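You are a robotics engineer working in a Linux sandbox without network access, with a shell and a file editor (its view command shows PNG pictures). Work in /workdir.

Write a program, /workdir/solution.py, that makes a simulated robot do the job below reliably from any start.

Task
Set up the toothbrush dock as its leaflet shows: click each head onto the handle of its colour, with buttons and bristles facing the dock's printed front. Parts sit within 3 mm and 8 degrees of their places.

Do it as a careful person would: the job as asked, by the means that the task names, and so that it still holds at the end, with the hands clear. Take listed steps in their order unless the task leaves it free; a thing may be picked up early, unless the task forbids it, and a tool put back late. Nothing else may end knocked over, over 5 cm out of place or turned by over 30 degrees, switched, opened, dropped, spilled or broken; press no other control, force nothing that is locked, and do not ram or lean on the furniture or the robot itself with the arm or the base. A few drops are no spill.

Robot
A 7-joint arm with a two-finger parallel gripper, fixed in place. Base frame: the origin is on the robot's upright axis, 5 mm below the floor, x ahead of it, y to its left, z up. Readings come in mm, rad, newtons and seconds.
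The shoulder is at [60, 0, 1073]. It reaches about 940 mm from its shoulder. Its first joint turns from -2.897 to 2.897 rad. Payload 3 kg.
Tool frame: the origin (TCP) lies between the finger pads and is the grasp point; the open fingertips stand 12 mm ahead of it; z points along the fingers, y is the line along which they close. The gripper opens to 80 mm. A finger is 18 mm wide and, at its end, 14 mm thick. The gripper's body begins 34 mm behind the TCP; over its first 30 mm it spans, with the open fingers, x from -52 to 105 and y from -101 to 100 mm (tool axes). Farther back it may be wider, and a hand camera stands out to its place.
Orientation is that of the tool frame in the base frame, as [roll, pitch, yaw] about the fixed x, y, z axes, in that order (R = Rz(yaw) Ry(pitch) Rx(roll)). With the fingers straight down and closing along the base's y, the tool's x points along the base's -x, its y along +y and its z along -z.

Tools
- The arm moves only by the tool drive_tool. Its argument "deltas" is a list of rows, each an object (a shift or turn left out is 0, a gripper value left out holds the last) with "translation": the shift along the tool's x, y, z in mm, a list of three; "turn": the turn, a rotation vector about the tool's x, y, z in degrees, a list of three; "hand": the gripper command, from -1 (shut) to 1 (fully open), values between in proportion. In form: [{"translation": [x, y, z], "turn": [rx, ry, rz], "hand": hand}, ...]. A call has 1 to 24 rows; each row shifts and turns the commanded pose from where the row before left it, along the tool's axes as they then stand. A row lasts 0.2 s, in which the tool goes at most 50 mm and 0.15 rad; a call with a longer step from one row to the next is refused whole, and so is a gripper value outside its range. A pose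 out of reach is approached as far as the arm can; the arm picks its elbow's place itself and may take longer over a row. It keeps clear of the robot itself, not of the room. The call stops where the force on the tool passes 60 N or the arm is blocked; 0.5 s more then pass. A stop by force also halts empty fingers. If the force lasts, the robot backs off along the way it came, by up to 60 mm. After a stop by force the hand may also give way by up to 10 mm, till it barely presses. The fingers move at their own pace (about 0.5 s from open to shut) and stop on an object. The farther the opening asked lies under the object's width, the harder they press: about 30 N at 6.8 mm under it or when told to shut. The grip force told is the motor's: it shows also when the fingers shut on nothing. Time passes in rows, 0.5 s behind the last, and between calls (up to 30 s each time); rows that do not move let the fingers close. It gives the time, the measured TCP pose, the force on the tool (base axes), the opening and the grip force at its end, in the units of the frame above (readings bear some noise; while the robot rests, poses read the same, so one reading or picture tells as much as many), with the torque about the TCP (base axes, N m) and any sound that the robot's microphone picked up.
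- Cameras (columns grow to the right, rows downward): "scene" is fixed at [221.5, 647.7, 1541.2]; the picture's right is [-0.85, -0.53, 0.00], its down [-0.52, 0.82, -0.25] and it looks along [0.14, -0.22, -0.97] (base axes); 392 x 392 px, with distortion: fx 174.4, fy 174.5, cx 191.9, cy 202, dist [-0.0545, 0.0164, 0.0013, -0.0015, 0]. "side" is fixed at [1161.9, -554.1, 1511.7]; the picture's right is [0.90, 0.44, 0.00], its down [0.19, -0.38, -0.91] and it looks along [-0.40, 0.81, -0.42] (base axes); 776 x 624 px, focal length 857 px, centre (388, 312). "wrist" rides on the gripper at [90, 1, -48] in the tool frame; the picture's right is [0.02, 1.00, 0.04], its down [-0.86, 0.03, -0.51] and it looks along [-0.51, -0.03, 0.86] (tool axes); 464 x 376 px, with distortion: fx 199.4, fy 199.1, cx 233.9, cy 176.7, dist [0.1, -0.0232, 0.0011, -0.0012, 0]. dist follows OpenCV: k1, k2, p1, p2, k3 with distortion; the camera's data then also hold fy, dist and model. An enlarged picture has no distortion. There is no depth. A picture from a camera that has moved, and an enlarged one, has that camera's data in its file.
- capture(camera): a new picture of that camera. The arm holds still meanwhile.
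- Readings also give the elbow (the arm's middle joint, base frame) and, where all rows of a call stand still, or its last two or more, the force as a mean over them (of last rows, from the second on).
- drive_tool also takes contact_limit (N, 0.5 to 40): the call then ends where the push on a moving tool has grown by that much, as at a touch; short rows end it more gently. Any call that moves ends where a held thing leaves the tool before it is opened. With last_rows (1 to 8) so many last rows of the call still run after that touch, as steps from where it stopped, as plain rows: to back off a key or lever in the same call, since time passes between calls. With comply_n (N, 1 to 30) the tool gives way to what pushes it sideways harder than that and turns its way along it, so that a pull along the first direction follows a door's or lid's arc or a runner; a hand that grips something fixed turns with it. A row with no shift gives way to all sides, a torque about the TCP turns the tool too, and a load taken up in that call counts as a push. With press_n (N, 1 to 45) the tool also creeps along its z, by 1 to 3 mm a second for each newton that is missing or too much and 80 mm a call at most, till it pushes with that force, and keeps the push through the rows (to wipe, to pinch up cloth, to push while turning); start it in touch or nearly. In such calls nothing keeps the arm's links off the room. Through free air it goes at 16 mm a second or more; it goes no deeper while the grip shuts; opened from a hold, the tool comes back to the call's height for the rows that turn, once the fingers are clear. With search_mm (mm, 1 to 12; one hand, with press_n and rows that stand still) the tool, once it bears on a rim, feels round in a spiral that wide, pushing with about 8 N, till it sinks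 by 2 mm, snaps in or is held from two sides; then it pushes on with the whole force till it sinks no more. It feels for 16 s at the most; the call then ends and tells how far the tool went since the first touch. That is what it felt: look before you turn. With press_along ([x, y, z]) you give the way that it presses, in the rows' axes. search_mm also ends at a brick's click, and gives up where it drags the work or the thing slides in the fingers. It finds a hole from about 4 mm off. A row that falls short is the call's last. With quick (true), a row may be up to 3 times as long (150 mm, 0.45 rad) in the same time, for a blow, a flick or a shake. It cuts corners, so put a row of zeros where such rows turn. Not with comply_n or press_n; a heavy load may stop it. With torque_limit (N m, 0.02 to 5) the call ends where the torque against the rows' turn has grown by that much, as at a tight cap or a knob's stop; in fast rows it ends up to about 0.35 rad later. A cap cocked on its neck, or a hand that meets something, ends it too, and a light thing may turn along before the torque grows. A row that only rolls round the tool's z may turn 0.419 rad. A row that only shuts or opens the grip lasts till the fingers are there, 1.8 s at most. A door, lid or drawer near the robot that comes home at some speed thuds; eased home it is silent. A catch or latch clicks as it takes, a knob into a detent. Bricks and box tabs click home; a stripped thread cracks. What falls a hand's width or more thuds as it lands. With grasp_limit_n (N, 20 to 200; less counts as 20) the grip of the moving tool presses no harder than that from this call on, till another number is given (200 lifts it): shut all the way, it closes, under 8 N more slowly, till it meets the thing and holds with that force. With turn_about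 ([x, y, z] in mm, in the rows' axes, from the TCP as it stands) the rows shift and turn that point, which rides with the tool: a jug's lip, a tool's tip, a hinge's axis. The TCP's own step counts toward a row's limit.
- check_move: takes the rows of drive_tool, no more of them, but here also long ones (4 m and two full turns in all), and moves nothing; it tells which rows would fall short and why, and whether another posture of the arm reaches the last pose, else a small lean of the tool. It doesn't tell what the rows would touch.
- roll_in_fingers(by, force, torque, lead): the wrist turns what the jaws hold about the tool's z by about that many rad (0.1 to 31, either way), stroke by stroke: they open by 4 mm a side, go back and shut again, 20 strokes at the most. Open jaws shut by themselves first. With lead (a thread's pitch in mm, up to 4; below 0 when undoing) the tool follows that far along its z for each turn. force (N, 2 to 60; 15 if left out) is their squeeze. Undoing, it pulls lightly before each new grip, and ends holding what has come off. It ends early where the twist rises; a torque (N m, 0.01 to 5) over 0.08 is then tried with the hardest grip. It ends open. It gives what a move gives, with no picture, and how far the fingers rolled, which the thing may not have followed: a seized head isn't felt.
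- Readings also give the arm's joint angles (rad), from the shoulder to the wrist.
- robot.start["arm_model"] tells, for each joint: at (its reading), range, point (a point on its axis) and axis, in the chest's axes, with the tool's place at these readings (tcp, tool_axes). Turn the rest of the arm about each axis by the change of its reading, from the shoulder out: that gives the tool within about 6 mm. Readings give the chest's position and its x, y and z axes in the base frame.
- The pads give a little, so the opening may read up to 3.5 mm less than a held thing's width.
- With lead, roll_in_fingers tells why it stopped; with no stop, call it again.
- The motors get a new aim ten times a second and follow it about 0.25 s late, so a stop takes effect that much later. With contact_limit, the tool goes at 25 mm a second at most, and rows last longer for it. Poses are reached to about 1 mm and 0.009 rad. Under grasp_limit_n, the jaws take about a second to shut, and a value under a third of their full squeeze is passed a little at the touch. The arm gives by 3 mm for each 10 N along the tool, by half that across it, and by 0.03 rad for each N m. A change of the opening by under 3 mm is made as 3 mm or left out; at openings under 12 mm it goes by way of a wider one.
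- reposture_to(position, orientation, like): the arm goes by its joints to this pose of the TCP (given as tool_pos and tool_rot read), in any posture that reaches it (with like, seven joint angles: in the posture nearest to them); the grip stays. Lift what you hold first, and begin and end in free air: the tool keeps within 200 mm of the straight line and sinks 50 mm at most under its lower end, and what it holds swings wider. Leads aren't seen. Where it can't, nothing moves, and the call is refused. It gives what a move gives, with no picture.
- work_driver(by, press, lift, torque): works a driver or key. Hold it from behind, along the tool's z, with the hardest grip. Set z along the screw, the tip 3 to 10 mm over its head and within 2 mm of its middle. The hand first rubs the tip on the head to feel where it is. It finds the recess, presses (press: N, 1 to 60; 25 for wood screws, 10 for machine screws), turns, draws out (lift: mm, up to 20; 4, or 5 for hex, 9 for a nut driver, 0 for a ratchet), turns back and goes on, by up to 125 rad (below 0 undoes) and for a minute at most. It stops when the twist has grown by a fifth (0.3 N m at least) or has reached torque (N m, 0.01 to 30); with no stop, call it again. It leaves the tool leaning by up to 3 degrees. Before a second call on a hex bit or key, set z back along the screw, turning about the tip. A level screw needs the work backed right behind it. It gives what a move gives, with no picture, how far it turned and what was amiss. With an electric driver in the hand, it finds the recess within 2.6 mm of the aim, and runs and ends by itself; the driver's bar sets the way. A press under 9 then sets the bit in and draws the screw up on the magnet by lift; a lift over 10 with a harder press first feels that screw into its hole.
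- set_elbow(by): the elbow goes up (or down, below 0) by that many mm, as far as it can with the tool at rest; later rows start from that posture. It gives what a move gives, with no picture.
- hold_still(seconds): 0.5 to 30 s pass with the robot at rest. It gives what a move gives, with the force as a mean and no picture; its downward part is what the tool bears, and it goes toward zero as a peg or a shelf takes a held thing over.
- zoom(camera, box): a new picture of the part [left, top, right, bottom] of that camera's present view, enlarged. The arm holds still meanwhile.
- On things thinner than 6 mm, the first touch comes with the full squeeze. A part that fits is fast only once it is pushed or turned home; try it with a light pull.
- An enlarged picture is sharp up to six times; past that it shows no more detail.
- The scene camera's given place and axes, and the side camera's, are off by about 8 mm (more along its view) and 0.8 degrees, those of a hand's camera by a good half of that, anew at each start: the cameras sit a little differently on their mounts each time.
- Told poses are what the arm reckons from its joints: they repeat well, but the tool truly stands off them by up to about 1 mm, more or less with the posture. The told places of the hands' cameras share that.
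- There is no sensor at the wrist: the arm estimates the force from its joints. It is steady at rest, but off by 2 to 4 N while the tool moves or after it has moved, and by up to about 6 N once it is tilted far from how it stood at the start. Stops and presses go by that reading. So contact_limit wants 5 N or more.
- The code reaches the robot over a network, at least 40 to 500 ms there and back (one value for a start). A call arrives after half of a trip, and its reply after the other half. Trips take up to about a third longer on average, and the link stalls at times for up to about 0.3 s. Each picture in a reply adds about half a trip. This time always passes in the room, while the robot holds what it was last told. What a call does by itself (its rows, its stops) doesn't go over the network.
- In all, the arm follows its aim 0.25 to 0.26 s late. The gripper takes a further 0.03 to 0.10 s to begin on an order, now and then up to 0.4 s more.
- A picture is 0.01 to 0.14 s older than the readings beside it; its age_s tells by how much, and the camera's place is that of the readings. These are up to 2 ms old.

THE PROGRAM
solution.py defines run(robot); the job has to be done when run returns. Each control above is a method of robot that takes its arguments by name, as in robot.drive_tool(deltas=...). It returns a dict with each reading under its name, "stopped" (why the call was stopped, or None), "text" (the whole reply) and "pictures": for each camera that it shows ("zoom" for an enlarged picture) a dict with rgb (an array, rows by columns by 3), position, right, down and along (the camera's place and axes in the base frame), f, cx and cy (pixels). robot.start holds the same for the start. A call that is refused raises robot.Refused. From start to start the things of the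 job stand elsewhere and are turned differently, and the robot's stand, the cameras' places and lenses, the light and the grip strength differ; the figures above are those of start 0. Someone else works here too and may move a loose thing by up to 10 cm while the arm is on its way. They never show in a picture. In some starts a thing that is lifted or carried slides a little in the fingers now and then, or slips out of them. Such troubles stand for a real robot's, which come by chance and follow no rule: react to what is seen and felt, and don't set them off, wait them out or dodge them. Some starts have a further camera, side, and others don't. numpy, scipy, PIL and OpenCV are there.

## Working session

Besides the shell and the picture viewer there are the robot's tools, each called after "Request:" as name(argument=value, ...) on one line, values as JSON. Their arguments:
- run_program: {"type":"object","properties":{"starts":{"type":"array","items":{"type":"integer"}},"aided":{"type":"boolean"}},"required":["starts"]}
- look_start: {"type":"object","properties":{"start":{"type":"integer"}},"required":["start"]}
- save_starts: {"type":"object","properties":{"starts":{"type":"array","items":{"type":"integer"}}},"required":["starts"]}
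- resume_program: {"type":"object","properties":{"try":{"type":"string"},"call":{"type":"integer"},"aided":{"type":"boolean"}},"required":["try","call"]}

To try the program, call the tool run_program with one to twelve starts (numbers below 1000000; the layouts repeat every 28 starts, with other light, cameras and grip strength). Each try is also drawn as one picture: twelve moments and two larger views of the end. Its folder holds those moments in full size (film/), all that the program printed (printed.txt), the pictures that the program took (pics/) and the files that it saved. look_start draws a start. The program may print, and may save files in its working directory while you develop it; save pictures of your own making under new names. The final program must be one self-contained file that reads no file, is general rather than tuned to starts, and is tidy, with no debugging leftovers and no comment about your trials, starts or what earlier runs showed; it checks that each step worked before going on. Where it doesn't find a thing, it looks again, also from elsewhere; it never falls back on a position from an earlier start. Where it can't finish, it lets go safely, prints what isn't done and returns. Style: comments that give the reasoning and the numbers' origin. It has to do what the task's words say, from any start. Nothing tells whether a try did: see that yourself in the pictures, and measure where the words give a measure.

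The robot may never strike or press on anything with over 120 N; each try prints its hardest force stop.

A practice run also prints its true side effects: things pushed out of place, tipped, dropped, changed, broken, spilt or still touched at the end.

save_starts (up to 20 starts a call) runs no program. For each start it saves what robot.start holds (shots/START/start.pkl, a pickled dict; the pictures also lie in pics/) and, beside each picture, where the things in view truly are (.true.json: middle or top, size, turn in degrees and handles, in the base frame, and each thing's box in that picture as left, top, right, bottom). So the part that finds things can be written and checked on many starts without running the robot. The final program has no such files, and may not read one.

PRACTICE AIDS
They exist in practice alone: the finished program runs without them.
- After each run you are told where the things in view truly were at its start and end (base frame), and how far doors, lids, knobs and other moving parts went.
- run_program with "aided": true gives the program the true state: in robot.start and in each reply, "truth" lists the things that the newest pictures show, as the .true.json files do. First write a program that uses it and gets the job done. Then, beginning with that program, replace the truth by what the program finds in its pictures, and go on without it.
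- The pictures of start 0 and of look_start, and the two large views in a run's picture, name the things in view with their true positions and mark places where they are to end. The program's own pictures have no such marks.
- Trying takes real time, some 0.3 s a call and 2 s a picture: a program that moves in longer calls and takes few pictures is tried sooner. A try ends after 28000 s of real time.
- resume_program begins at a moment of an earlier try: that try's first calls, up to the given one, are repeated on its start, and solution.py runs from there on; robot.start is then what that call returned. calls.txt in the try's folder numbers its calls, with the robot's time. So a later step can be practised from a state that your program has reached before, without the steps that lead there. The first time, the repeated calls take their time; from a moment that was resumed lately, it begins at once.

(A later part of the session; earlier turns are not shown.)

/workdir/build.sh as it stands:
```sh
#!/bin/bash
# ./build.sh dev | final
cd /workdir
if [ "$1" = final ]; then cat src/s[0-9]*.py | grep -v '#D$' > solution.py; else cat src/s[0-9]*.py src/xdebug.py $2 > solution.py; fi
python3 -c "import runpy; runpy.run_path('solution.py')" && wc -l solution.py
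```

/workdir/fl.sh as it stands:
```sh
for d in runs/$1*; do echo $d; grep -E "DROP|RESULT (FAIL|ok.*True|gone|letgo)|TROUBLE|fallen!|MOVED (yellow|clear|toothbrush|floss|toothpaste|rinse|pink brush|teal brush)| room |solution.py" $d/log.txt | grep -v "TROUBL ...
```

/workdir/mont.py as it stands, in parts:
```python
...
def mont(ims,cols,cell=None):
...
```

```bash
cd /workdir && python3 jd.py 033; bash fl.sh 033_start89 120 30; python3 slips.py 016 | tail -40; cat lg.py
```

```text
033_start89 worst 464.8 80 ['teal toothbrush handle 343.4 43', 'pink toothbrush handle 464.8 56', 'clear brush cover 408.2 66'] snaps 0 1255 Stopped: the right yellow head was not found.|Not done: the right yell
     70 TROUBLE a move ended early (stopped in row 7: the held thing left the tool; the commanded pose is now the measured one)
     71 !! None ['heard: thud']
     72 !! None ['heard: thud']
     74 MOVED yellow brush head 1065.96 [356.0 499.0 856.0] [489.0 -129.0 5.0] 31.00 94 tcp [617.0 218.9 1076.0]
     96 fallen! right yellow head 5 0.00 None
     121 fallen! right yellow head 5 0.44 err 132.8 310.8 -23.6 yaw -167 tilt 68/0
     141 fallen! right yellow head 4 0.29 err 125.9 364.2 -15.9 yaw -24 tilt 87/0
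     169 MOVED bandage roll 107.20 [829.0 -42.0 639.0] [855.0 -146.0 639.0] None None tcp [676.0 -177.5 1027.5]
     174 fallen! right yellow head 5 0.18 err 368.8 -638.2 -28.2 yaw -140 tilt 73/0
033_start91 worst 1.8 2 [] snaps 2 515 
033_start93 worst 2.4 2 [] snaps 2 485 
033_start113 worst 1.9 3 [] snaps 2 519 
033_start116 worst 1.9 2 [] snaps 2 538 
033_start120 worst 2.3 4 [] snaps 2 532 
033_start124 worst 1.4 2 [] snaps 2 454 
033_start125 worst 1.3 3 [] snaps 2 498 
runs/033_start89
70 TROUBLE row 7: the held thing left the tool; the commanded pose is now the measured one)
74 MOVED head [489 -129 5] 31 94
96 fallen! right head 5 0 None
121 fallen! right head 5 0.44 err 132.8 310.8 -23.6 yaw -167 tilt 68/0
141 fallen! right head 4 0.29 err 125.9 364.2 -15.9 yaw -24 tilt 87/0
174 fallen! right head 5 0.18 err 368.8 -638.2 -28.2 yaw -140 tilt 73/0
193 fallen! right head 4 0.33 err 525.5 -707.4 -4.1 yaw -165 tilt 26/0
216 fallen! right head 5 0.40 err 135.7 308.1 -26.1 yaw -100 tilt 76/0
236 fallen! right head 5 0.39 err 134.4 308.5 -30.7 yaw -84 tilt 86/0
265 fallen! right head 3 0.43 err 712.9 -159.9 -8 yaw -97 tilt 69/0
324 fallen! right head 5 0 None
344 fallen! right head 4 0 None
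367 fallen! right head 5 0.21 err 305.8 -552.7 -32.6 yaw -17 tilt 83/0
367 TROUBLE the right head was not found
395 fallen! right head 5 0.18 err 275 -502.9 -35.2 yaw -133 tilt 91/0
420 fallen! right head 5 0.42 err 133 308.3 -20 yaw -153 tilt 67/0
440 fallen! right head 4 0.28 err 116.9 332.5 -25.7 yaw -30 tilt 110/0
474 fallen! right head 5 0.21 err 300 -535.8 -34.8 yaw -105 tilt 100/0
492 fallen! right head 4 0.34 err 514.5 -709.9 16.8 yaw 34 tilt 26/0
515 fallen! right head 5 0.41 err 135.4 308.6 -26.8 yaw -101 tilt 78/0
536 fallen! right head 5 0.39 err 128.4 312.9 -25.4 yaw 58 tilt 77/0
562 fallen! right head 2 0 None
610 fallen! right head 5 0 None
641 fallen! right head 4 0 None
662 fallen! right head 5 0 None
662 TROUBLE the right head was not found
690 fallen! right head 5 0 None
715 fallen! right head 5 0.42 err 130.4 307.4 -20.2 yaw -65 tilt 64/0
735 fallen! right head 4 0.26 err 116.8 333.9 -26.1 yaw -96 tilt 109/0
768 fallen! right head 5 0 None
016_29 14 38N 7T:6
016_30 3 48N  | 016_32 13 62N  | 016_33 14 55N 3h:-4 7T:3
017_34 2 24N 2h:OUT+2
017_35 12 44N  | 017_40 11 60N  | 017_9 11 51N  | 019_34 11 25N 4T:3
019_67 10 25N  | 019_68 5 59N 5C:OUT+2
019_69 11 62N  | 019_84 12 28N  | 024_68 5 59N  | 025_29 21 37N 3C:OUT+1
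025_32 29 63N  | 026_30 20 48N  | 026_33 7 55N  | 026_36 11 35N  | 026_38 7 25N 3h:-4 6h:OUT+1
027_56 13 40N  | 027_59 14 62N  | 027_62 12 43N  | 027_63 13 53N  | 028_29 12 37N 5T:4
028_34 10 24N 4T:OUT+2 7T:OUT+2
028_68 11 60N  | 028_92 14 39N  | 028_94 11 51N  | 028_97 12 46N  | 029_34 12 24N  | 030_34 21 24N  | 030_57 16 55N  | 030_60 21 28N  | 030_65 11 47N  | 031_58 5 22N 5C:OUT+2
031_84 12 28N 10H:3
031_87 12 37N  | 031_88 11 45N 10H:35L
031_89 18 51N 3C:OUT+2
031_91 11 27N 5T:OUT+1 6T:10L 7F:OUT+5 10H:42L
031_93 14 26N 6F:OUT+2 12H:3
031_95 10 29N  | 032_58 12 21N 6T:14L
032_59 12 62N  | 032_88 13 45N 6T:3
032_89 12 51N 9H:3
032_91 7 27N 6F:OUT+2
033_113 12 63N 8H:3
033_116 13 25N 11H:4 12h:2
033_120 13 39N 11H:4
033_124 10 31N  | 033_125 11 23N  | 033_89 1 51N 1h:OUT+3
033_91 12 27N  | 033_93 11 25N 9H:4 10h:3
{'h': 272, 'C': 90, 'T': 76, 'F': 68, 'U': 58, 'H': 100}
import sys,glob,re
# lg.py RUN [from] [to] : compact log
f=glob.glob(f'/workdir/runs/{sys.argv[1]}')[0]; a=int(sys.argv[2]) if len(sys.argv)>2 else 0; b=int(sys.argv[3]) if len(sys.argv)>3 else 10**9
push=[]
for l in open(f+'/log.txt'):
    w=l.split()
    if "None ['stops so far" in l: continue
    if not w or not w[0].isdigit() or not a<=int(w[0])<=b: continue
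    if w[1]=='push': push.append((w[0],float(w[3]),float(w[4]),' '.join(w[5:]))); continue
    if push: print(push[0][0],'  push',' '.join(f'{p[1]:.1f}/{p[2]:.0f}' for p in push if p[2]>3 or p is push[-1]),push[-1][3]); push=[]
    print(l.rstrip()[:200].replace(' 0.0',' 0').replace('-0.0','0'))
```

```bash
cd /workdir && python3 lg.py 033_start89 55 75; sed -n 60,73p runs/033_start89/calls.txt | cut -c1-260; cat slips.py; cat src/xdebug.py
```

```text
57 found teal handle 5 0.85 err 0.8 0.2 0.2 yaw 3 tilt 0/0
57 found pink handle 5 0.85 err 0.5 0.9 0.3 yaw 2 tilt 0/0
57 found toothpaste tube 5 0.82 err 1.0 -0.4 0.1 yaw -0 tilt 0/0
57 found cup 5 0.90 err 0.9 0.4 0.1 yaw 4 tilt 0/0
57 found right yellow head 5 0.89 err -0.2 0.9 -0.2 yaw 5 tilt 0/0
57 found left yellow head 5 0.90 err 0.1 0.1 -0.2 yaw 4 tilt 0/0
57 found teal head 5 0.92 err 0.4 0.6 -0.3 yaw 3 tilt 0/0
57 found pink head 5 0.88 err 0.3 0 0.1 yaw -1 tilt 0/0
57 found floss box 5 0.97 err 0.6 0.5 -0.1 yaw 0 tilt 0/0
57 found cover 5 0.82 err 1.2 0 -0.3 yaw 1 tilt 0/0
57 tray 0.83 [465.3 488.8 816.7] [[465.0, 488.0, 827.0]]
57 plan right yellow head 1 2.37 [0.0 0 0 -3.1 62.1] [88.0 24.0 28.0] 01
61  see [-0.3 0.5 0.3 0 0 -1.1] 0.93 err 0 0.3 0.1 yaw 4 tilt 0/0
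64  see [-0.2 0.1 0.7 0 0 -0.2] 0.92 err 0.2 0.1 0.8 yaw 4 tilt 0/0
67  shut 12.60 13.47 50.80
70 !! stopped in row 7: the held thing left the tool; the commanded pose is now the measured one ['heard: thud']
70 TROUBLE a move ended early (stopped in row 7: the held thing left the tool; the commanded pose is now the measured one)
71 !! None ['heard: thud']
72 !! None ['heard: thud']
74 MOVED yellow brush head 1065.96 [356.0 499.0 856.0] [489.0 -129.0 5.0] 31.00 94 tcp [617.0 218.9 1076.0]
60 147.1 s zoom
61 147.3 s zoom
62 149.8 s drive_tool
63 150.7 s drive_tool
64 150.8 s zoom
65 151.8 s drive_tool
66 152.7 s drive_tool
67 154.2 s drive_tool
68 156.7 s drive_tool
69 162.6 s drive_tool
70 164.5 s drive_tool
71 165.8 s drive_tool
72 168.2 s drive_tool
73 170.9 s drive_tool
import glob,pickle,os,re,sys,numpy as np
N={'cover':'clear brush cover','floss box':'floss box','toothpaste tube':'toothpaste tube','tube':'toothpaste tube','cup':'rinse cup','teal handle':'teal toothbrush handle','pink handle':'pink toothbrush handle','teal head':'teal brush head','pink head':'pink brush head'}
AB={'cover':'C','floss box':'F','toothpaste tube':'T','tube':'T','cup':'U','teal handle':'H','pink handle':'H'}
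tot={}
for d in sorted(glob.glob('runs/0*')):
    if d[5:8]<sys.argv[1] or not os.path.exists(d+'/log.txt') or not os.path.exists(d+'/data.pkl'): continue
    D=pickle.load(open(d+'/data.pkl','rb'))
    if 'q' not in D or 'pics' not in D: continue
    Q={q[0]:q for q in D['q']}; P={p[0]:p for p in D['pics']}
    out=[]; part=None; shut=None; k=0; mx=0
    for l in open(d+'/log.txt'):
        w=l.split()
        if len(w)<2 or not w[0].isdigit(): continue
        n=int(w[0])
        m=re.match(r'\d+ (plan|room) ([a-z ]+) \d',l)
        if m: part=m[2]; shut=None
        if w[1]=='shut': shut=n; k+=1; ff=float(w[4]); mx=max(mx,ff); tot[AB.get(part,'h')]=tot.get(AB.get(part,'h'),0)+1
        if w[1]=='DROP': shut=None
        if shut and w[1]=='TROUBLE' and ('left the tool' in l or 'slipped' in l):
            out.append(f"{k}{AB.get(part,'h')}:OUT+{n-shut}"); shut=None
        if shut and w[1]=='held' and n in P and P[n][4]:
            a=P[max(j for j in P if j<shut)]; nm=N.get(part,'yellow brush head')
            f=lambda tr,t: min([np.array(x['centre'])-t for x in tr if x['name']==nm],key=np.linalg.norm,default=None)
            u,v=f(a[4],np.array(Q[shut][2])),f(P[n][4],P[n][1][:3,3])
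            if u is not None and v is not None and abs(v[2]-u[2])>2.2 and abs(Q[shut][3][1]-Q[max(j for j in Q if j<n)][3][1])<.2: out.append(f"{k}{AB.get(part,'h')}:{u[2]-v[2]:.0f}"+('L' if Q[shut][5]-Q[shut+1][5]>.5 else '')); shut=None
    if k: print(d[5:].replace('start',''),k,f'{mx:.0f}N',' '.join(out),end=' | ' if not out else '\n')
print(tot)


# ---- dev only
import pickle,time,traceback
np.set_printoptions(precision=2,suppress=True,linewidth=200)
DEBUG={'truth':[],'t':0,'n':0,'pics':[],'q':[]}
def note(*a):
    f=lambda x: f'{x:.2f}' if isinstance(x,(float,np.floating)) else '['+' '.join(f'{y:.1f}' for y in x)+']' if isinstance(x,np.ndarray) and x.ndim==1 else str(x)
    with open('log.txt','a') as o: print(DEBUG['n'],*map(f,a),file=o)
def deg(T): return untwist(T)*[1,1,1,57.3,57.3,57.3]
NAMES={'cover':'clear brush cover','floss box':'floss box','toothpaste tube':'toothpaste tube','cup':'rinse cup','teal handle':'teal toothbrush handle','pink handle':'pink toothbrush handle','teal head':'teal brush head','pink head':'pink brush head'}
def err(p):
    c=[t for t in DEBUG['truth'] if t['name']==NAMES.get(p.name,'yellow brush head')]
    if not c: return p.T[:3,3]
    t=min(c,key=lambda t:norm(t['centre']-p.middle())); return 'err %.1f %.1f %.1f yaw %.0f tilt %.0f/%s'%(*(p.middle()-t['centre']),wrap(heading(p.T[:3,0])-t.get('yaw',0),p.period),lean(p.T),t.get('tilt'))
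def gripinfo(g): return np.r_[wrap(heading(g.T[:3,1])-90),np.degrees(np.arctan2(-g.T[2,0],-g.T[2,2])),carry(g.T,[0,0,3])]
def heard(arm): return ''
LAST={}
class Spy:
    def __init__(s,r): s.r=r; s.start=r.start; s.Refused=r.Refused
    def __getattr__(s,k):
        def f(**a):
            r=getattr(s.r,k)(**a); DEBUG['n']+=1
            if r.get('pictures') and 'truth' in r:
                DEBUG['truth']=r['truth']; h=DEBUG['job'].arm.held
                for t in r['truth']:
                    if 'centre' not in t: continue
                    L=LAST.setdefault(t['name'],[]); c=np.array(t['centre'],float); d=min([norm(c-x) for x in L],default=0)
                    mine=h and NAMES.get(h.name,'yellow brush head')==t['name'] or any(p.T is not None and NAMES.get(p.name,'yellow brush head')==t['name'] and norm(p.middle()-c)<4 for p in DEBUG['job'].parts)
                    if d>1.5 and not mine and not('yellow' in t['name'] and len(L)<2): note('MOVED',t['name'],d,L[-1],c,t.get('yaw'),t.get('tilt'),'tcp',DEBUG['job'].arm.T[:3,3])
                    if d>1.5 or not L: L.append(c)
            if 'joint angles' in r: DEBUG['q'].append((DEBUG['n'],r['joint angles'],r['tool_pos'],r['tool_rot'],r['elbow'],r['width']))
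            if k=='zoom': DEBUG['pics'].append((DEBUG['n'],DEBUG['job'].arm.T,DEBUG['job'].arm.width,[p.T for p in DEBUG['job'].parts],r.get('truth')))
            odd=[l for l in r['text'].split('\n') if k=='drive_tool' and l.split(':')[0] not in('t','tool_pos','tool_rot','force','moment','width','finger_force','joint angles','elbow','chest position','chest axes','mean force','stops so far',"joints allow a turn about the tool's z of")]
            odd=[l for l in odd if not l.startswith('stopped')]
            if r['stopped'] or odd: note('!!',r['stopped'],odd)
            return r
        return f
_run=run
def run(robot):
    t0=time.time()
    try: _run(Spy(robot))
    except Exception: note(traceback.format_exc()); print('EXC',traceback.format_exc()[-300:])
    j=DEBUG['job']; note('end',time.time()-t0,time.process_time(),len(DEBUG['pics']))
    d=j.scene.dock
    pickle.dump(dict(q=DEBUG['q'],pics=DEBUG['pics'],mount=j.eye.mount,dock=d and (d.T,d.scale),clutter=j.scene.clutter,start=robot.start),open('data.pkl','wb'))
```

View /workdir/runs/033_start89/film.png

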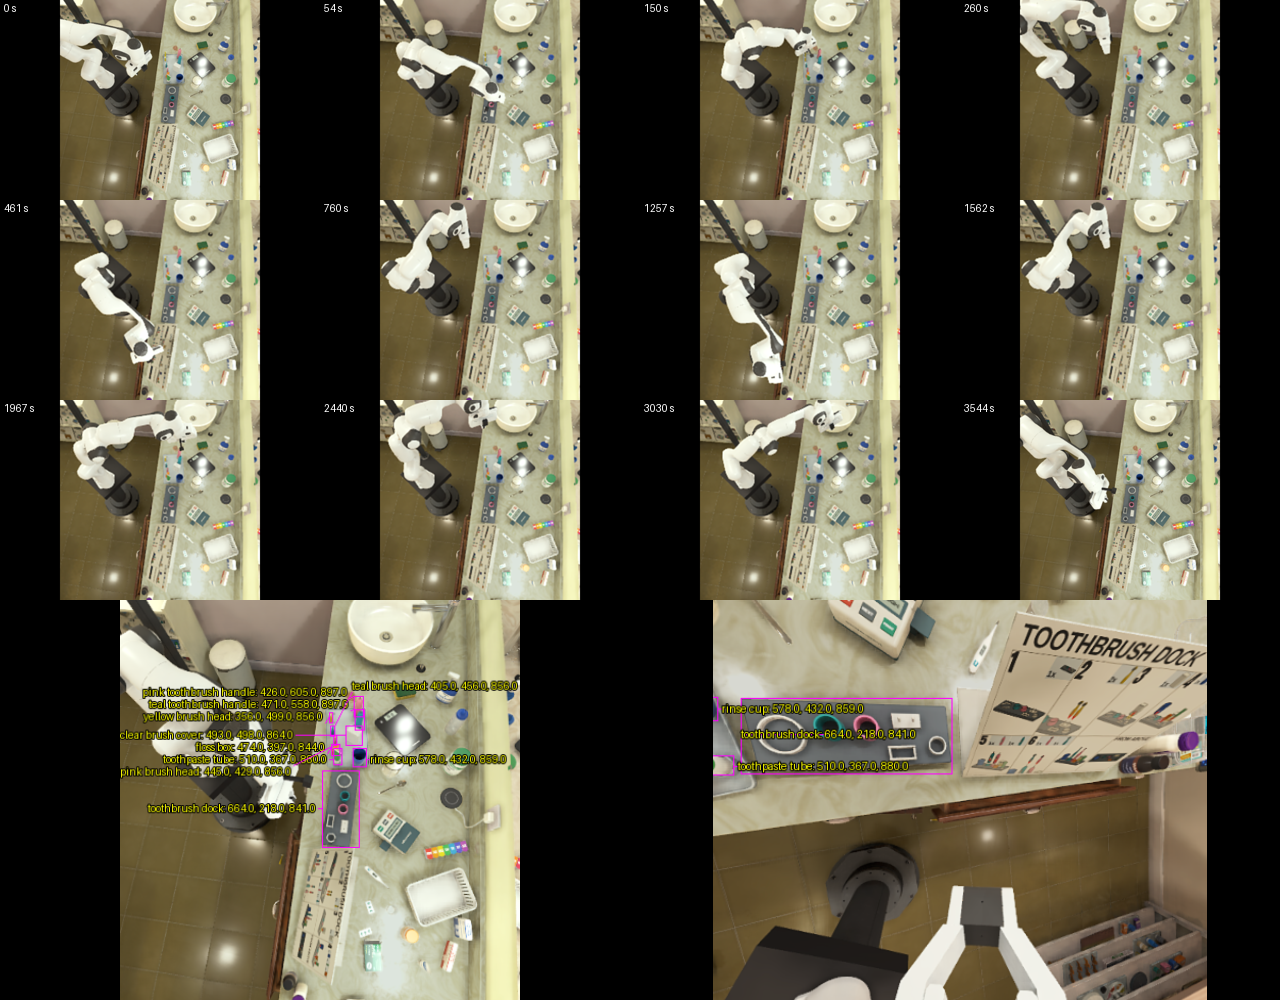

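```bash
cd /workdir && ./build.sh final && grep -n "note(\|DEBUG\|#D" solution.py; awk 'length>120' solution.py | wc -l; python3 -m pyflakes solution.py 2>&1 | head; ls runs/033_start125 | head -20; grep -n "60 N\|stopped in" runs/033_start125/log.txt | cut -c1-200; n=$(grep "stopped in" runs/033_start125/log.txt | head -1 | cut -d' ' -f1); python3 lg.py 033_start125 $((n-30)) $((n+12))
```

```text
2054 solution.py
0
python3.13: No module named pyflakes
calls.txt
data.pkl
film
film.png
log.txt
pics
printed.txt
solution.py
204:435 !! stopped in row 3: the force on the tool passed its limit at 60 N (the readings are from after the stop); the commanded pose is now the measured one ['heard: snap']
407  see [0.0 -0.1 -0.1 0 0 -1.6] 0.90 err 0.3 0.4 -1.2 yaw -4 tilt 0/0
410  shut 13.50 13.68 22.60
414  held [0.6 -0.6 -0.2 -0.4 -0.5 0] 0.93 err 0.1 -0.6 -0.6 yaw -3 tilt 1/0 13.50 21.50
415  base [0.1 0.1 0 0.1 -0.1 0] 0.81
417  held [0.5 -0.1 -0.2 -0.3 -0.4 0] 0.92 err -0.2 0.1 -0.3 yaw -3 tilt 0/0 13.20 21.70
418  base [0.1 0.3 0 0.1 -0.2 0] 0.84
423   push 14.5/4 13.5/8 13.1/12 6.7/7 6.7/12 6.4/18 6.1/23 5.7/28 5.0/33 [1.2 0.0]
435 !! stopped in row 3: the force on the tool passed its limit at 60 N (the readings are from after the stop); the commanded pose is now the measured one ['heard: snap']
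435   push -0.5/49 [0.3 0.3]
440 plan pink head 1 2.24 [-180.0 0 0 -3.1 63.0] [10.0 10.0 142.0] 02
445  see [-0.1 -0.4 0.8 0 0 -4.5] 0.91 err 0.5 0 -1.0 yaw 0 tilt 0/0
```

Request:
run_program(starts=[14,15,16,17])

```text
start 14: the program ran to its end; ended at 1354 s after 707 calls; force stops 0; side effects: none; picture: runs/034_start14/film.png
truly, at the start (base frame, mm): toothbrush dock middle [650.0, 149.0, 842.0], turned -62.0 degrees; teal toothbrush handle middle [493.0, 465.0, 893.0], turned -46.0 degrees; pink toothbrush handle middle [472.0, 522.0, 893.0], turned -135.0 degrees; yellow brush head middle [362.0, 503.0, 856.0], turned 129.0 degrees; yellow brush head middle [407.0, 365.0, 856.0], turned -156.0 degrees; clear brush cover middle [511.0, 383.0, 864.0], turned -136.0 degrees; floss box middle [444.0, 348.0, 845.0], turned -71.0 degrees; toothpaste tube middle [457.0, 290.0, 878.0], turned -38.0 degrees; rinse cup middle [539.0, 323.0, 859.0], turned -72.0 degrees; teal brush head middle [392.0, 464.0, 856.0], turned -18.0 degrees; pink brush head middle [414.0, 421.0, 856.0], turned -104.0 degrees; toothbrush dock leaflet middle [818.0, -207.0, 953.0], turned -57.0 degrees
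truly, at the end (base frame, mm): toothbrush dock middle [650.0, 149.0, 842.0], turned -62.0 degrees; teal toothbrush handle middle [637.0, 191.0, 909.0], turned -64.0 degrees; pink toothbrush handle middle [662.0, 145.0, 909.0], turned -64.0 degrees; yellow brush head middle [698.0, 105.0, 879.0], turned -61.0 degrees; yellow brush head middle [708.0, 84.0, 879.0], turned -70.0 degrees; clear brush cover middle [705.0, 95.0, 879.0], turned -63.0 degrees; floss box middle [650.0, 82.0, 861.0], turned -62.0 degrees; toothpaste tube middle [688.0, 30.0, 893.0], turned 118.0 degrees; rinse cup middle [599.0, 245.0, 874.0], turned -73.0 degrees; teal brush head middle [636.0, 191.0, 989.0], turned -60.0 degrees; pink brush head middle [662.0, 145.0, 989.0], turned -61.0 degrees; print key middle [821.0, 204.0, 864.0], slid to -0.0 (shut 0.0, open 2.0); next name key middle [809.0, 236.0, 864.0], slid to -0.0 (shut 0.0, open 2.0); printer power key middle [796.0, 268.0, 864.0], slid to -0.0 (shut 0.0, open 2.0); label printer middle [867.0, 240.0, 842.0], turned -68.0 degrees; teaspoon middle [751.0, 330.0, 828.0], turned 48.0 degrees
truly, parts that move: printer power key slides from 0 (shut) to 2 (open) mm: -0 at the start, -0 to -0 on the way, -0 at the end; print key slides from 0 (shut) to 2 (open) mm: -0 at the start, -0 to -0 on the way, -0 at the end; next name key slides from 0 (shut) to 2 (open) mm: -0 at the start, -0 to -0 on the way, -0 at the end; left drawer slides from 0 (shut) to 340 (open) mm: 0 at the start, 0 to 0 on the way, 0 at the end; tape cover turns from 0 (shut) to 115 (open) degrees: -0 at the start, -0 to -0 on the way, -0 at the end; scale tare button slides from 0 (shut) to 2 (open) mm: -0 at the start, -0 to -0 on the way, -0 at the end;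 thermometer key slides from 0 (shut) to 2 (open) mm: -0 at the start, -0 to -0 on the way, -0 at the end

start 15: the program ran to its end; ended at 1104 s after 540 calls; force stops 0; side effects: none; picture: runs/034_start15/film.png
truly, at the start (base frame, mm): toothbrush dock middle [611.0, 191.0, 841.0], turned -44.0 degrees; teal toothbrush handle middle [384.0, 537.0, 894.0], turned 50.0 degrees; pink toothbrush handle middle [333.0, 573.0, 894.0], turned -58.0 degrees; yellow brush head middle [376.0, 412.0, 855.0], turned -101.0 degrees; yellow brush head middle [290.0, 494.0, 855.0], turned 150.0 degrees; clear brush cover middle [433.0, 485.0, 863.0], turned 38.0 degrees; floss box middle [404.0, 388.0, 844.0], turned -92.0 degrees; toothpaste tube middle [459.0, 368.0, 878.0], turned -54.0 degrees; rinse cup middle [483.0, 435.0, 858.0], turned -114.0 degrees; teal brush head middle [304.0, 450.0, 855.0], turned 39.0 degrees; pink brush head middle [358.0, 448.0, 855.0], turned -58.0 degrees; printer power key middle [807.0, 237.0, 862.0], slid to -0.0 (shut 0.0, open 2.0); next name key middle [840.0, 241.0, 862.0], slid to -0.0 (shut 0.0, open 2.0); toothbrush dock leaflet middle [888.0, -74.0, 951.0], turned -42.0 degrees
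truly, at the end (base frame, mm): toothbrush dock middle [611.0, 191.0, 841.0], turned -44.0 degrees; teal toothbrush handle middle [586.0, 229.0, 910.0], turned -45.0 degrees; pink toothbrush handle middle [624.0, 190.0, 910.0], turned -45.0 degrees; yellow brush head middle [672.0, 163.0, 879.0], turned -45.0 degrees; yellow brush head middle [690.0, 146.0, 879.0], turned -46.0 degrees; clear brush cover middle [682.0, 155.0, 879.0], turned 136.0 degrees; floss box middle [633.0, 124.0, 860.0], turned 136.0 degrees; toothpaste tube middle [687.0, 86.0, 894.0], turned 137.0 degrees; rinse cup middle [530.0, 269.0, 874.0], turned -22.0 degrees; teal brush head middle [585.0, 228.0, 993.0], turned -45.0 degrees; pink brush head middle [624.0, 190.0, 993.0], turned -43.0 degrees; printer power key middle [807.0, 237.0, 862.0], slid to -0.0 (shut 0.0, open 2.0); next name key middle [840.0, 241.0, 862.0], slid to -0.0 (shut 0.0, open 2.0); print key middle [874.0, 245.0, 862.0], slid to -0.0 (shut 0.0, open 2.0); label printer middle [851.0, 299.0, 840.0], turned 7.0 degrees; tape cover middle [828.0, 339.0, 862.0], turned to -0.0 degrees (shut 0.0, open 115.0)
truly, parts that move: printer power key slides from 0 (shut) to 2 (open) mm: -0 at the start, -0 to -0 on the way, -0 at the end; next name key slides from 0 (shut) to 2 (open) mm: -0 at the start, -0 to -0 on the way, -0 at the end; left drawer slides from 0 (shut) to 340 (open) mm: 0 at the start, 0 to 0 on the way, 0 at the end; print key slides from 0 (shut) to 2 (open) mm: -0 at the start, -0 to -0 on the way, -0 at the end; tape cover turns from 0 (shut) to 115 (open) degrees: -0 at the start, -0 to -0 on the way, -0 at the end; scale tare button slides from 0 (shut) to 2 (open) mm: -0 at the start, -0 to -0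 on the way, -0 at the end

start 16: the program ran to its end; ended at 988 s after 509 calls; force stops 0; side effects: none; picture: runs/034_start16/film.png
truly, at the start (base frame, mm): toothbrush dock middle [648.0, -101.0, 838.0], turned -96.0 degrees; teal toothbrush handle middle [629.0, 304.0, 891.0], turned -112.0 degrees; pink toothbrush handle middle [617.0, 365.0, 891.0], turned -147.0 degrees; yellow brush head middle [508.0, 351.0, 852.0], turned 127.0 degrees; yellow brush head middle [515.0, 271.0, 852.0], turned -91.0 degrees; clear brush cover middle [651.0, 248.0, 860.0], turned -92.0 degrees; floss box middle [534.0, 191.0, 841.0], turned 50.0 degrees; toothpaste tube middle [564.0, 132.0, 875.0], turned -132.0 degrees; rinse cup middle [660.0, 157.0, 855.0], turned -147.0 degrees; teal brush head middle [516.0, 221.0, 852.0], turned -162.0 degrees; pink brush head middle [507.0, 313.0, 852.0], turned -9.0 degrees
truly, at the end (base frame, mm): toothbrush dock middle [648.0, -101.0, 838.0], turned -96.0 degrees; teal toothbrush handle middle [662.0, -58.0, 906.0], turned -96.0 degrees; pink toothbrush handle middle [656.0, -112.0, 906.0], turned -93.0 degrees; yellow brush head middle [661.0, -190.0, 876.0], turned -96.0 degrees; yellow brush head middle [664.0, -166.0, 876.0], turned -97.0 degrees; clear brush cover middle [664.0, -179.0, 876.0], turned 83.0 degrees; floss box middle [609.0, -159.0, 857.0], turned -95.0 degrees; toothpaste tube middle [613.0, -225.0, 891.0], turned -96.0 degrees; rinse cup middle [659.0, 10.0, 871.0], turned -94.0 degrees; teal brush head middle [661.0, -57.0, 989.0], turned -95.0 degrees; pink brush head middle [655.0, -112.0, 989.0], turned -95.0 degrees; printer power key middle [841.0, -26.0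, 859.0], slid to -0.0 (shut 0.0, open 2.0); next name key middle [851.0, -58.0, 859.0], slid to -0.0 (shut 0.0, open 2.0); print key middle [861.0, -91.0, 859.0], slid to -0.0 (shut 0.0, open 2.0); tumbler middle [783.0, 115.0, 861.0], turned -131.0 degrees; teaspoon middle [814.0, 40.0, 822.0], turned 15.0 degrees
truly, parts that move: printer power key slides from 0 (shut) to 2 (open) mm: -0 at the start, -0 to -0 on the way, -0 at the end; next name key slides from 0 (shut) to 2 (open) mm: -0 at the start, -0 to -0 on the way, -0 at the end; print key slides from 0 (shut) to 2 (open) mm: -0 at the start, -0 to -0 on the way, -0 at the end; scale tare button slides from 0 (shut) to 2 (open) mm: -0 at the start, -0 to -0 on the way, -0 at the end; soap dispenser pump slides from 0 (shut) to 13 (open) mm: -0 at the start, -0 to -0 on the way, -0 at the end; left drawer slides from 0 (shut) to 340 (open) mm: 0 at the start, 0 to 0 on the way, 0 at the end

start 17: the program ran to its end; ended at 849 s after 533 calls; force stops 1, the hardest at 60 N; side effects: none; picture: runs/034_start17/film.png
truly, at the start (base frame, mm): toothbrush dock middle [505.0, 549.0, 844.0], turned -22.0 degrees; teal toothbrush handle middle [190.0, 780.0, 899.0], turned 66.0 degrees; pink toothbrush handle middle [133.0, 813.0, 899.0], turned -95.0 degrees; yellow brush head middle [103.0, 686.0, 859.0], turned 23.0 degrees; yellow brush head middle [144.0, 689.0, 859.0], turned -59.0 degrees; clear brush cover middle [234.0, 727.0, 867.0], turned 126.0 degrees; floss box middle [254.0, 644.0, 847.0], turned 1.0 degrees; toothpaste tube middle [281.0, 607.0, 883.0], turned 58.0 degrees; rinse cup middle [321.0, 684.0, 862.0], turned 85.0 degrees; teal brush head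 middle [73.0, 709.0, 859.0], turned 179.0 degrees; pink brush head middle [175.0, 659.0, 859.0], turned -114.0 degrees; toothbrush tray middle [203.0, 712.0, 830.0], turned -30.0 degrees
truly, at the end (base frame, mm): toothbrush dock middle [505.0, 549.0, 844.0], turned -22.0 degrees; teal toothbrush handle middle [464.0, 576.0, 916.0], turned -20.0 degrees; pink toothbrush handle middle [518.0, 554.0, 916.0], turned -23.0 degrees; yellow brush head middle [599.0, 537.0, 884.0], turned -23.0 degrees; yellow brush head middle [576.0, 546.0, 884.0], turned -22.0 degrees; clear brush cover middle [589.0, 542.0, 884.0], turned 159.0 degrees; floss box middle [553.0, 492.0, 864.0], turned 159.0 degrees; toothpaste tube middle [621.0, 477.0, 899.0], turned 159.0 degrees; rinse cup middle [394.0, 593.0, 879.0], turned 20.0 degrees; teal brush head middle [464.0, 575.0, 1004.0], turned -22.0 degrees; pink brush head middle [518.0, 554.0, 1004.0], turned -20.0 degrees; printer power key middle [642.0, 685.0, 864.0], slid to -0.0 (shut 0.0, open 2.0); next name key middle [675.0, 692.0, 864.0], slid to -0.0 (shut 0.0, open 2.0); print key middle [708.0, 700.0, 864.0], slid to -0.0 (shut 0.0, open 2.0); teaspoon middle [529.0, 733.0, 826.0], turned 60.0 degrees; label printer middle [681.0, 751.0, 841.0], turned 12.0 degrees
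truly, parts that move: printer power key slides from 0 (shut) to 2 (open) mm: -0 at the start, -0 to -0 on the way, -0 at the end; next name key slides from 0 (shut) to 2 (open) mm: -0 at the start, -0 to -0 on the way, -0 at the end; left drawer slides from 0 (shut) to 340 (open) mm: 0 at the start, 0 to 0 on the way, 0 at the end; print key slides from 0 (shut) to 2 (open) mm: -0 at the start, -0 to -0 on the way, -0 at the end; scale tare button slides from 0 (shut) to 2 (open) mm: -0 at the start, -0 to -0 on the way, -0 at the end; soap dispenser pump slides from 0 (shut) to 13 (open) mm: -0 at the start, -0 to -0 on the way, -0 at the end; thermometer key slides from 0 (shut) to 1 (open) mm: -0 at the start, -0 to -0 on the way, -0 at the end; tape cover turns from 0 (shut) to 115 (open) degrees: -0 at the start, -0 to -0 on the way, -0 at the end
```

View /workdir/runs/034_start14/film.png

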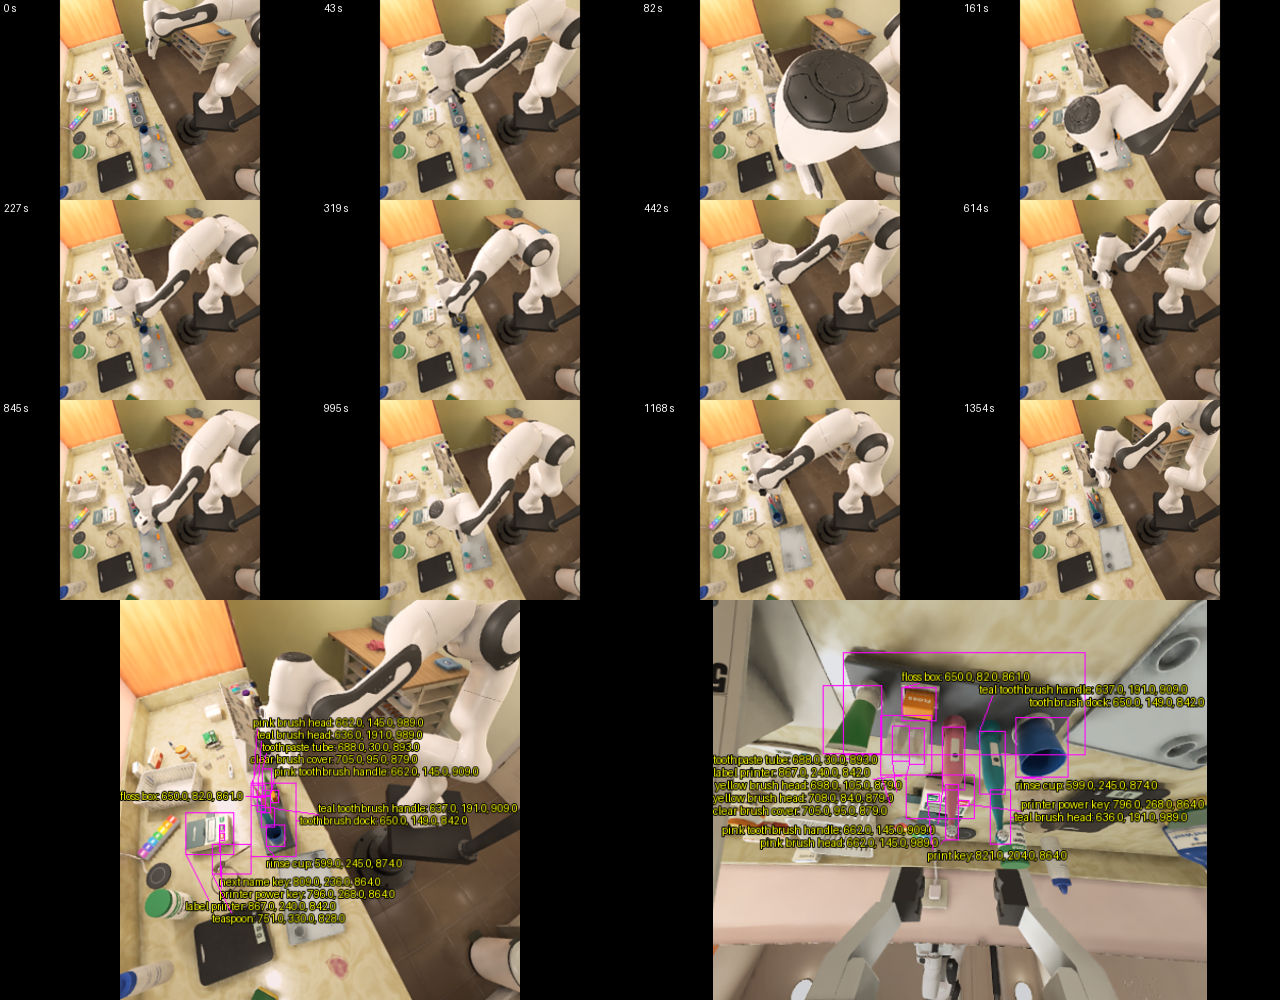

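```bash
cd /workdir && ls runs/034_start14/pics | head -5; ls runs/034_start14/pics/*.png | wc -l; cat mont.py; ls runs/034_start14/pics/*zoom.png | sed 's/.*\///; s/_zoom.png//' | tr '\n' ' '; cat dev.py; cat src/xresume.py; cat res.sh
```

```text
000_scene.json
000_scene.png
000_side.json
000_side.png
000_wrist.json
189
import sys,cv2,numpy as np
def mont(ims,cols,cell=None):
    if cell is None: cell=(max(i.shape[1] for i in ims),max(i.shape[0] for i in ims))
    rows=(len(ims)+cols-1)//cols
    out=np.zeros((rows*cell[1],cols*cell[0],3),np.uint8)
    for k,i in enumerate(ims):
        s=min(cell[0]/i.shape[1],cell[1]/i.shape[0])
        if s!=1: i=cv2.resize(i,(int(i.shape[1]*s),int(i.shape[0]*s)),interpolation=cv2.INTER_AREA if s<1 else cv2.INTER_CUBIC)
        r,c=divmod(k,cols); out[r*cell[1]:r*cell[1]+i.shape[0],c*cell[0]:c*cell[0]+i.shape[1]]=i
    return out
if __name__=='__main__':
    out=sys.argv[1];cols=int(sys.argv[2]);a=sys.argv[3:];cell=None
    if 'x' in a[0] and a[0][0].isdigit() and '.' not in a[0]: cell=tuple(map(int,a[0].split('x')));a=a[1:]
    cv2.imwrite(out,mont([cv2.imread(f) for f in a],cols,cell))
002 006 008 010 013 015 019 021 023 026 028 031 035 038 041 045 051 053 055 058 060 063 069 072 074 081 082 085 094 095 097 098 114 115 120 123 126 128 130 132 135 139 142 144 147 152 153 156 164 165 167 168 187 188 194 196 199 201 203 205 207 211 215 217 219 223 224 227 236 237 239 240 256 257 260 266 267 269 270 293 294 297 304 305 307 308 329 331 336 337 340 346 347 349 350 374 376 380 381 384 393 394 396 397 414 416 421 425 427 431 433 435 437 440 442 444 446 448 451 452 455 464 465 467 468 488 489 492 499 500 502 503 518 519 522 529 530 532 533 551 552 555 561 562 564 565 579 581 586 587 590 597 598 600 601 623 624 627 634 635 637 638 660 662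 666 667 670 677 678 680 681 707 708 711 718 719 721 722 747 749 751 753 755 757 759 761 import glob,json,pickle,os,sys,time
from mont import mont
for _f in sorted(glob.glob('/workdir/src/s[0-9]*.py')): exec(compile(open(_f).read(),_f,'exec'))
np.set_printoptions(precision=2,suppress=True,linewidth=170)
def loadpic(f):
    d=json.load(open(f[:-4]+'.json')); d={k:(np.array(v) if isinstance(v,list) else v) for k,v in d.items()}
    d['rgb']=cv2.imread(f)[...,::-1].copy(); return d
def draw(view,bodies,others=(),z=1,reach=1.5,crop=False):
    im=cv2.resize(np.uint8(view.rgb[...,::-1].clip(0,255)),None,fx=z,fy=z,interpolation=cv2.INTER_CUBIC)
    for b in bodies:
        e=Edges(view,b,[o for o in [*others,*bodies] if o is not b],reach)
        uv=view.project(b.at(b.shape.points[e.index]))[0]; m=e.misses(b)
        for p,w,mm in zip(uv,e.weight,m):
            cv2.circle(im,tuple(np.int32(((p+.5)*z-.5)*16)),10,(0,255,0) if w>.1 and abs(mm)<.5 else (0,0,255),-1,cv2.LINE_AA,4)
    return im
SS=[0,1,2,3,4,6,7,8,9,10,12,13]
def data(s): return pickle.load(open(f'/workdir/runs/005_start{s}/data.pkl','rb'))
def show(ims,cols,cell=None,name='a'): cv2.imwrite(f'/workdir/v/{name}.png',mont(ims,cols,cell))
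def shape_of(name):
    w=name.split()
    if 'head' in w and 'brush' in w: return SH.setdefault(name,head_shape(w[0]))
    if 'handle' in w and 'toothbrush' in w: return SH.setdefault(name,handle_shape(w[0]))
    return {'clear brush cover':COVER,'floss box':FLOSS,'toothpaste tube':TUBE,'rinse cup':CUP}.get(name)
SH={}
def true_parts(truth,s):
    return [(t['name'],Body(shape_of(t['name']),standing([*t['centre'][:2],t['foot_top_z'][0]],t['yaw']),s)) for t in truth if shape_of(t['name'])]
S7=[28,29,31,39,41]
def data7(s): return pickle.load(open(f'/workdir/runs/007_start{s}/data.pkl','rb'))
def true_dock(truth):
    dk=[t for t in truth if t['name']=='toothbrush dock'][0]
    return Body(DOCK,standing([*dk['centre'][:2],dk['foot_top_z'][0]],dk['yaw']),dk['size'][0]/310)
def views_of(d,tags,m=np.eye(4)):
    return [View(v['pic'],m,[Body(FINGER, v['T'] @ turn('z', side) @ pose((0, v['width'] / 2, 0))) for side in (0, 180)]) for v in d['views'] if v['tag'] in tags]
def topmap(P,dock):
    q=carry(inverse(dock.T),P); q=q[np.argsort(q[:,2])]; im=np.full((330,760,3),255,np.uint8)
    uv=np.int32(q[:,:2]*[.65,-.65]+[480,230]); ok=(uv>=0).all(1)&(uv<[760,330]).all(1)&(q[:,2]>-10)
    col=cv2.applyColorMap(np.uint8(q[:,2].clip(0,300)/300*255)[:,None],cv2.COLORMAP_TURBO)[:,0]; col[q[:,2]<30]=215
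    im[uv[ok,1],uv[ok,0]]=col[ok]; return im
NAMES={'cover':'clear brush cover','floss box':'floss box','tube':'toothpaste tube','cup':'rinse cup','teal handle':'teal toothbrush handle','pink handle':'pink toothbrush handle','teal head':'teal brush head','pink head':'pink brush head'}
def miss_of(p,T,truth):
    c=[standing([*t['centre'][:2],t['foot_top_z'][0]],t['yaw'])@pose((0,1.2*('head' in p.name),0)) for t in truth if t['name']==NAMES.get(p.name,'yellow brush head')]
    if not c: return None
    t=min(c,key=lambda t:norm(t[:3,3]-T[:3,3])); return np.r_[T[:3,3]-t[:3,3],wrap(heading(T[:3,0])-heading(t[:3,0]),p.period)]
def note(*a):
    f=lambda x: f'{x:.2f}' if isinstance(x,(float,np.floating)) else '['+' '.join(f'{y:.1f}' for y in x)+']' if isinstance(x,np.ndarray) and x.ndim==1 else str(x)
    print(*map(f,a))
def deg(T): return untwist(T)*[1,1,1,57.3,57.3,57.3]
class Run:
    """offline replay of a dev run's pictures"""
    def __init__(s,name):
        s.dir=glob.glob(f'/workdir/runs/{name}')[0]; s.d=d=pickle.load(open(s.dir+'/data.pkl','rb'))
        s.files=sorted(glob.glob(s.dir+'/pics/*zoom*.png'),key=lambda f:int(os.path.basename(f).split('_')[0])); s.meta={p[0]:(f,*p[1:]) for f,p in zip(s.files,d['pics'])}
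        s.dock=Body(DOCK,*d['dock']); s.ns=list(s.meta)
    def view(s,n):
        f,T,w,_,_=s.meta[n]
        return View(loadpic(f),s.d['mount'],[Body(FINGER, T @ turn('z', side) @ pose((0, w / 2, 0))) for side in (0, 180)])
    def views(s,a,b): return [s.view(n) for n in s.ns if a<=n<=b]
    def T(s,n): return s.meta[n][1]
    def truth(s,n): return s.meta[n][4]
    def parts(s,n):
        ps=sum(leaflet_steps(),[])
        for p,T in zip(ps,s.meta[n][3]): p.T=T; p.scale=s.dock.scale
        return {p.name:p for p in ps}
NAMES['toothpaste tube']='toothpaste tube'
def gripinfo(g): return np.r_[wrap(heading(g.T[:3,1])-90),np.degrees(np.arctan2(-g.T[2,0],-g.T[2,2])),carry(g.T,[0,0,3])]
def job_at(r,n):
    class R: start=r.d['start']
    j=Job(R); j.scene.dock=r.dock; j.scene.clutter=r.d['clutter']; j.eye.mount=r.d['mount']
    for p,T in zip(j.parts,r.meta[n][3]): p.T=T; p.scale=r.dock.scale
    j.arm.aim=r.T(n); j.P={p.name:p for p in j.parts}; return j
TRUTH=[]
def err(p):
    c=[t for t in TRUTH if t['name']==NAMES.get(p.name,'yellow brush head')]
    if not c: return p.T[:3,3]
    t=min(c,key=lambda t:norm(t['centre']-p.middle())); return 'err %.1f %.1f %.1f yaw %.0f tilt %.0f/%s'%(*(p.middle()-t['centre']),wrap(heading(p.T[:3,0])-t.get('yaw',0),p.period),lean(p.T),t.get('tilt'))
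def full_job(r,n):
    n0=[int(l.split()[0]) for l in open(r.dir+'/log.txt') if ' plan ' in l][0]; f=job_at(r,[k for k in r.ns if k>n0][0]); j=job_at(r,[k for k in r.ns if k>n][0])
    tr=[t for k in r.ns if k<=n for t in r.truth(k) if t['name']=='toothbrush tray'][-1]; j.scene.tray=Body(TRAY,standing([*tr['centre'][:2],r.dock.T[2,3]],tr['yaw']),r.dock.scale); return j
DEBUG={'truth':[]}


# ---- resume harness: RESUME=(run, call of a picture whose part poses are right, lost part or None)
_init=Job.__init__
def init(self,robot):
    name,n,lost=RESUME; D=pickle.load(open(f'/workdir/runs/{name}/data.pkl','rb')); now=robot.start; robot.start=D['start']
    _init(self,robot); a,s=self.arm,self.scene; a.reply=robot.r.hold_still(seconds=0.5); a.aim=a.T
    s.dock=Body(DOCK,*D['dock']); s.measured=True; self.eye.mount=D['mount']; s.clutter=D['clutter']
    homes=[]; tr=[t for q in D['pics'] if q[0]<=n for t in q[4] if t['name']=='toothbrush tray'][-1]; s.tray=Body(TRAY,standing([*tr['centre'][:2],s.dock.T[2,3]],tr['yaw']),s.dock.scale)
    n0=[int(l.split()[0]) for l in open(f'/workdir/runs/{name}/log.txt') if ' plan ' in l][0]
    for p,T0,T in zip(self.parts,[q for q in D['pics'] if q[0]>n0][0][3],[q for q in D['pics'] if q[0]<=n][-1][3]):
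        p.T,p.scale=T,s.dock.scale; homes.append(T0[:3,3]); p.checked=s.sits(p)
        if p.name==lost: s.lose(p); p.last=a.T[:3,3]
    c=D['clutter']; c=c[cKDTree(np.array(homes)[:,:2]).query(c[:,:2])[0]>70]; s.clouds=[c]
Job.__init__=init
./build.sh dev src/xresume.py; echo "RESUME=('$1',$2,'$3')" >> solution.py
[ -n "$4" ] && cat >> solution.py <<F
_ls=Job.work
def work(self):
    self.steps=self.steps[:$4]; return _ls(self)
Job.work=work
F
python3 -c "import runpy; runpy.run_path('solution.py')"
```

```bash
cd /workdir && cat > pm.py <<'E'
import sys,cv2
from mont import mont
d=sys.argv[1]; cols=int(sys.argv[2]); ims=[]
for n in sys.argv[3:]:
    i=cv2.imread(f'runs/{d}/pics/{int(n):03d}_zoom.png'); i=cv2.resize(i,(1500//cols,int(1500//cols*i.shape[0]/i.shape[1])),interpolation=cv2.INTER_AREA); cv2.putText(i,n,(3,16),0,.55,(0,0,255),2); ims.append(i)
cv2.imwrite('v/a.png',mont(ims,cols))
E
python3 pm.py 034_start14 7 81 94 97 114 120 152 164 167 187 194 223 236 239 256 266 269 293 304 307 329 331 336 346 349 374 376 380 393
```

```text
(no output)
```

View /workdir/v/a.png

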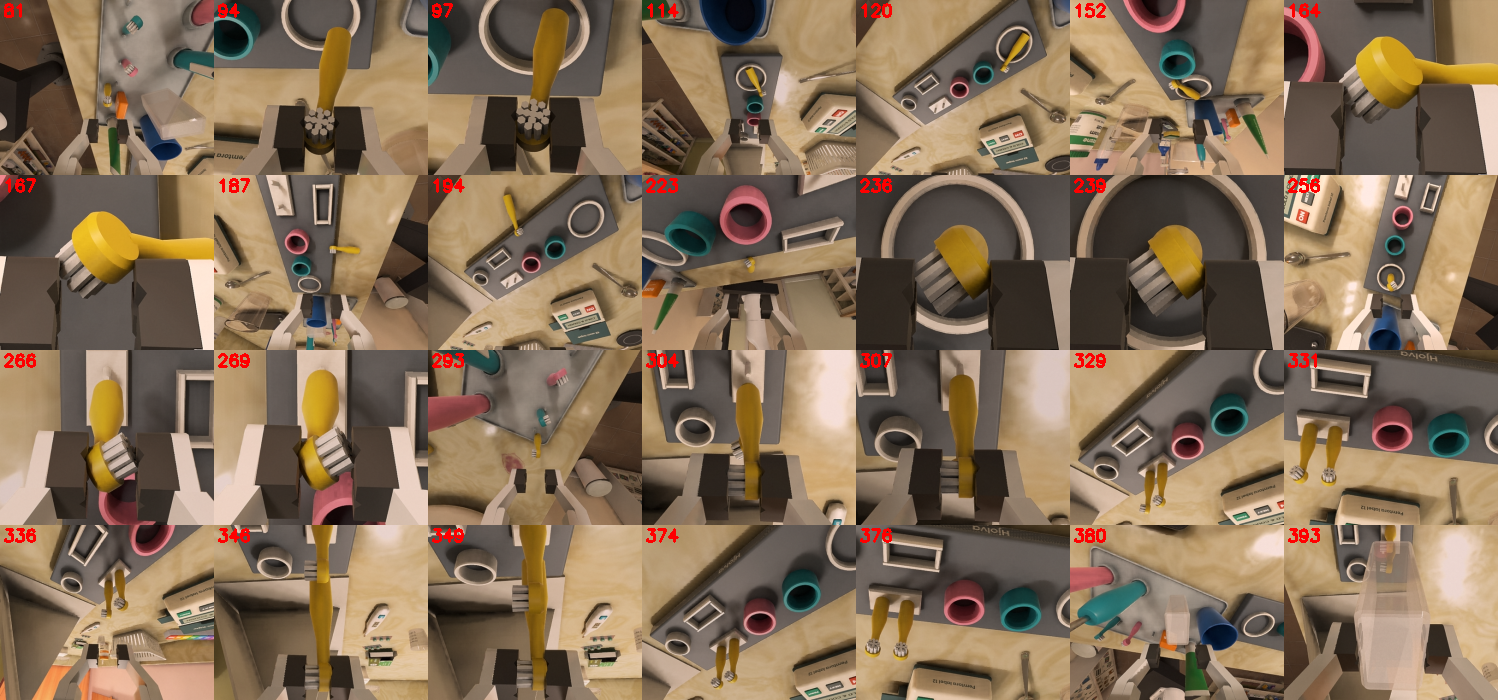

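```bash
cd /workdir && ./build.sh dev
```

```text
2120 solution.py
```

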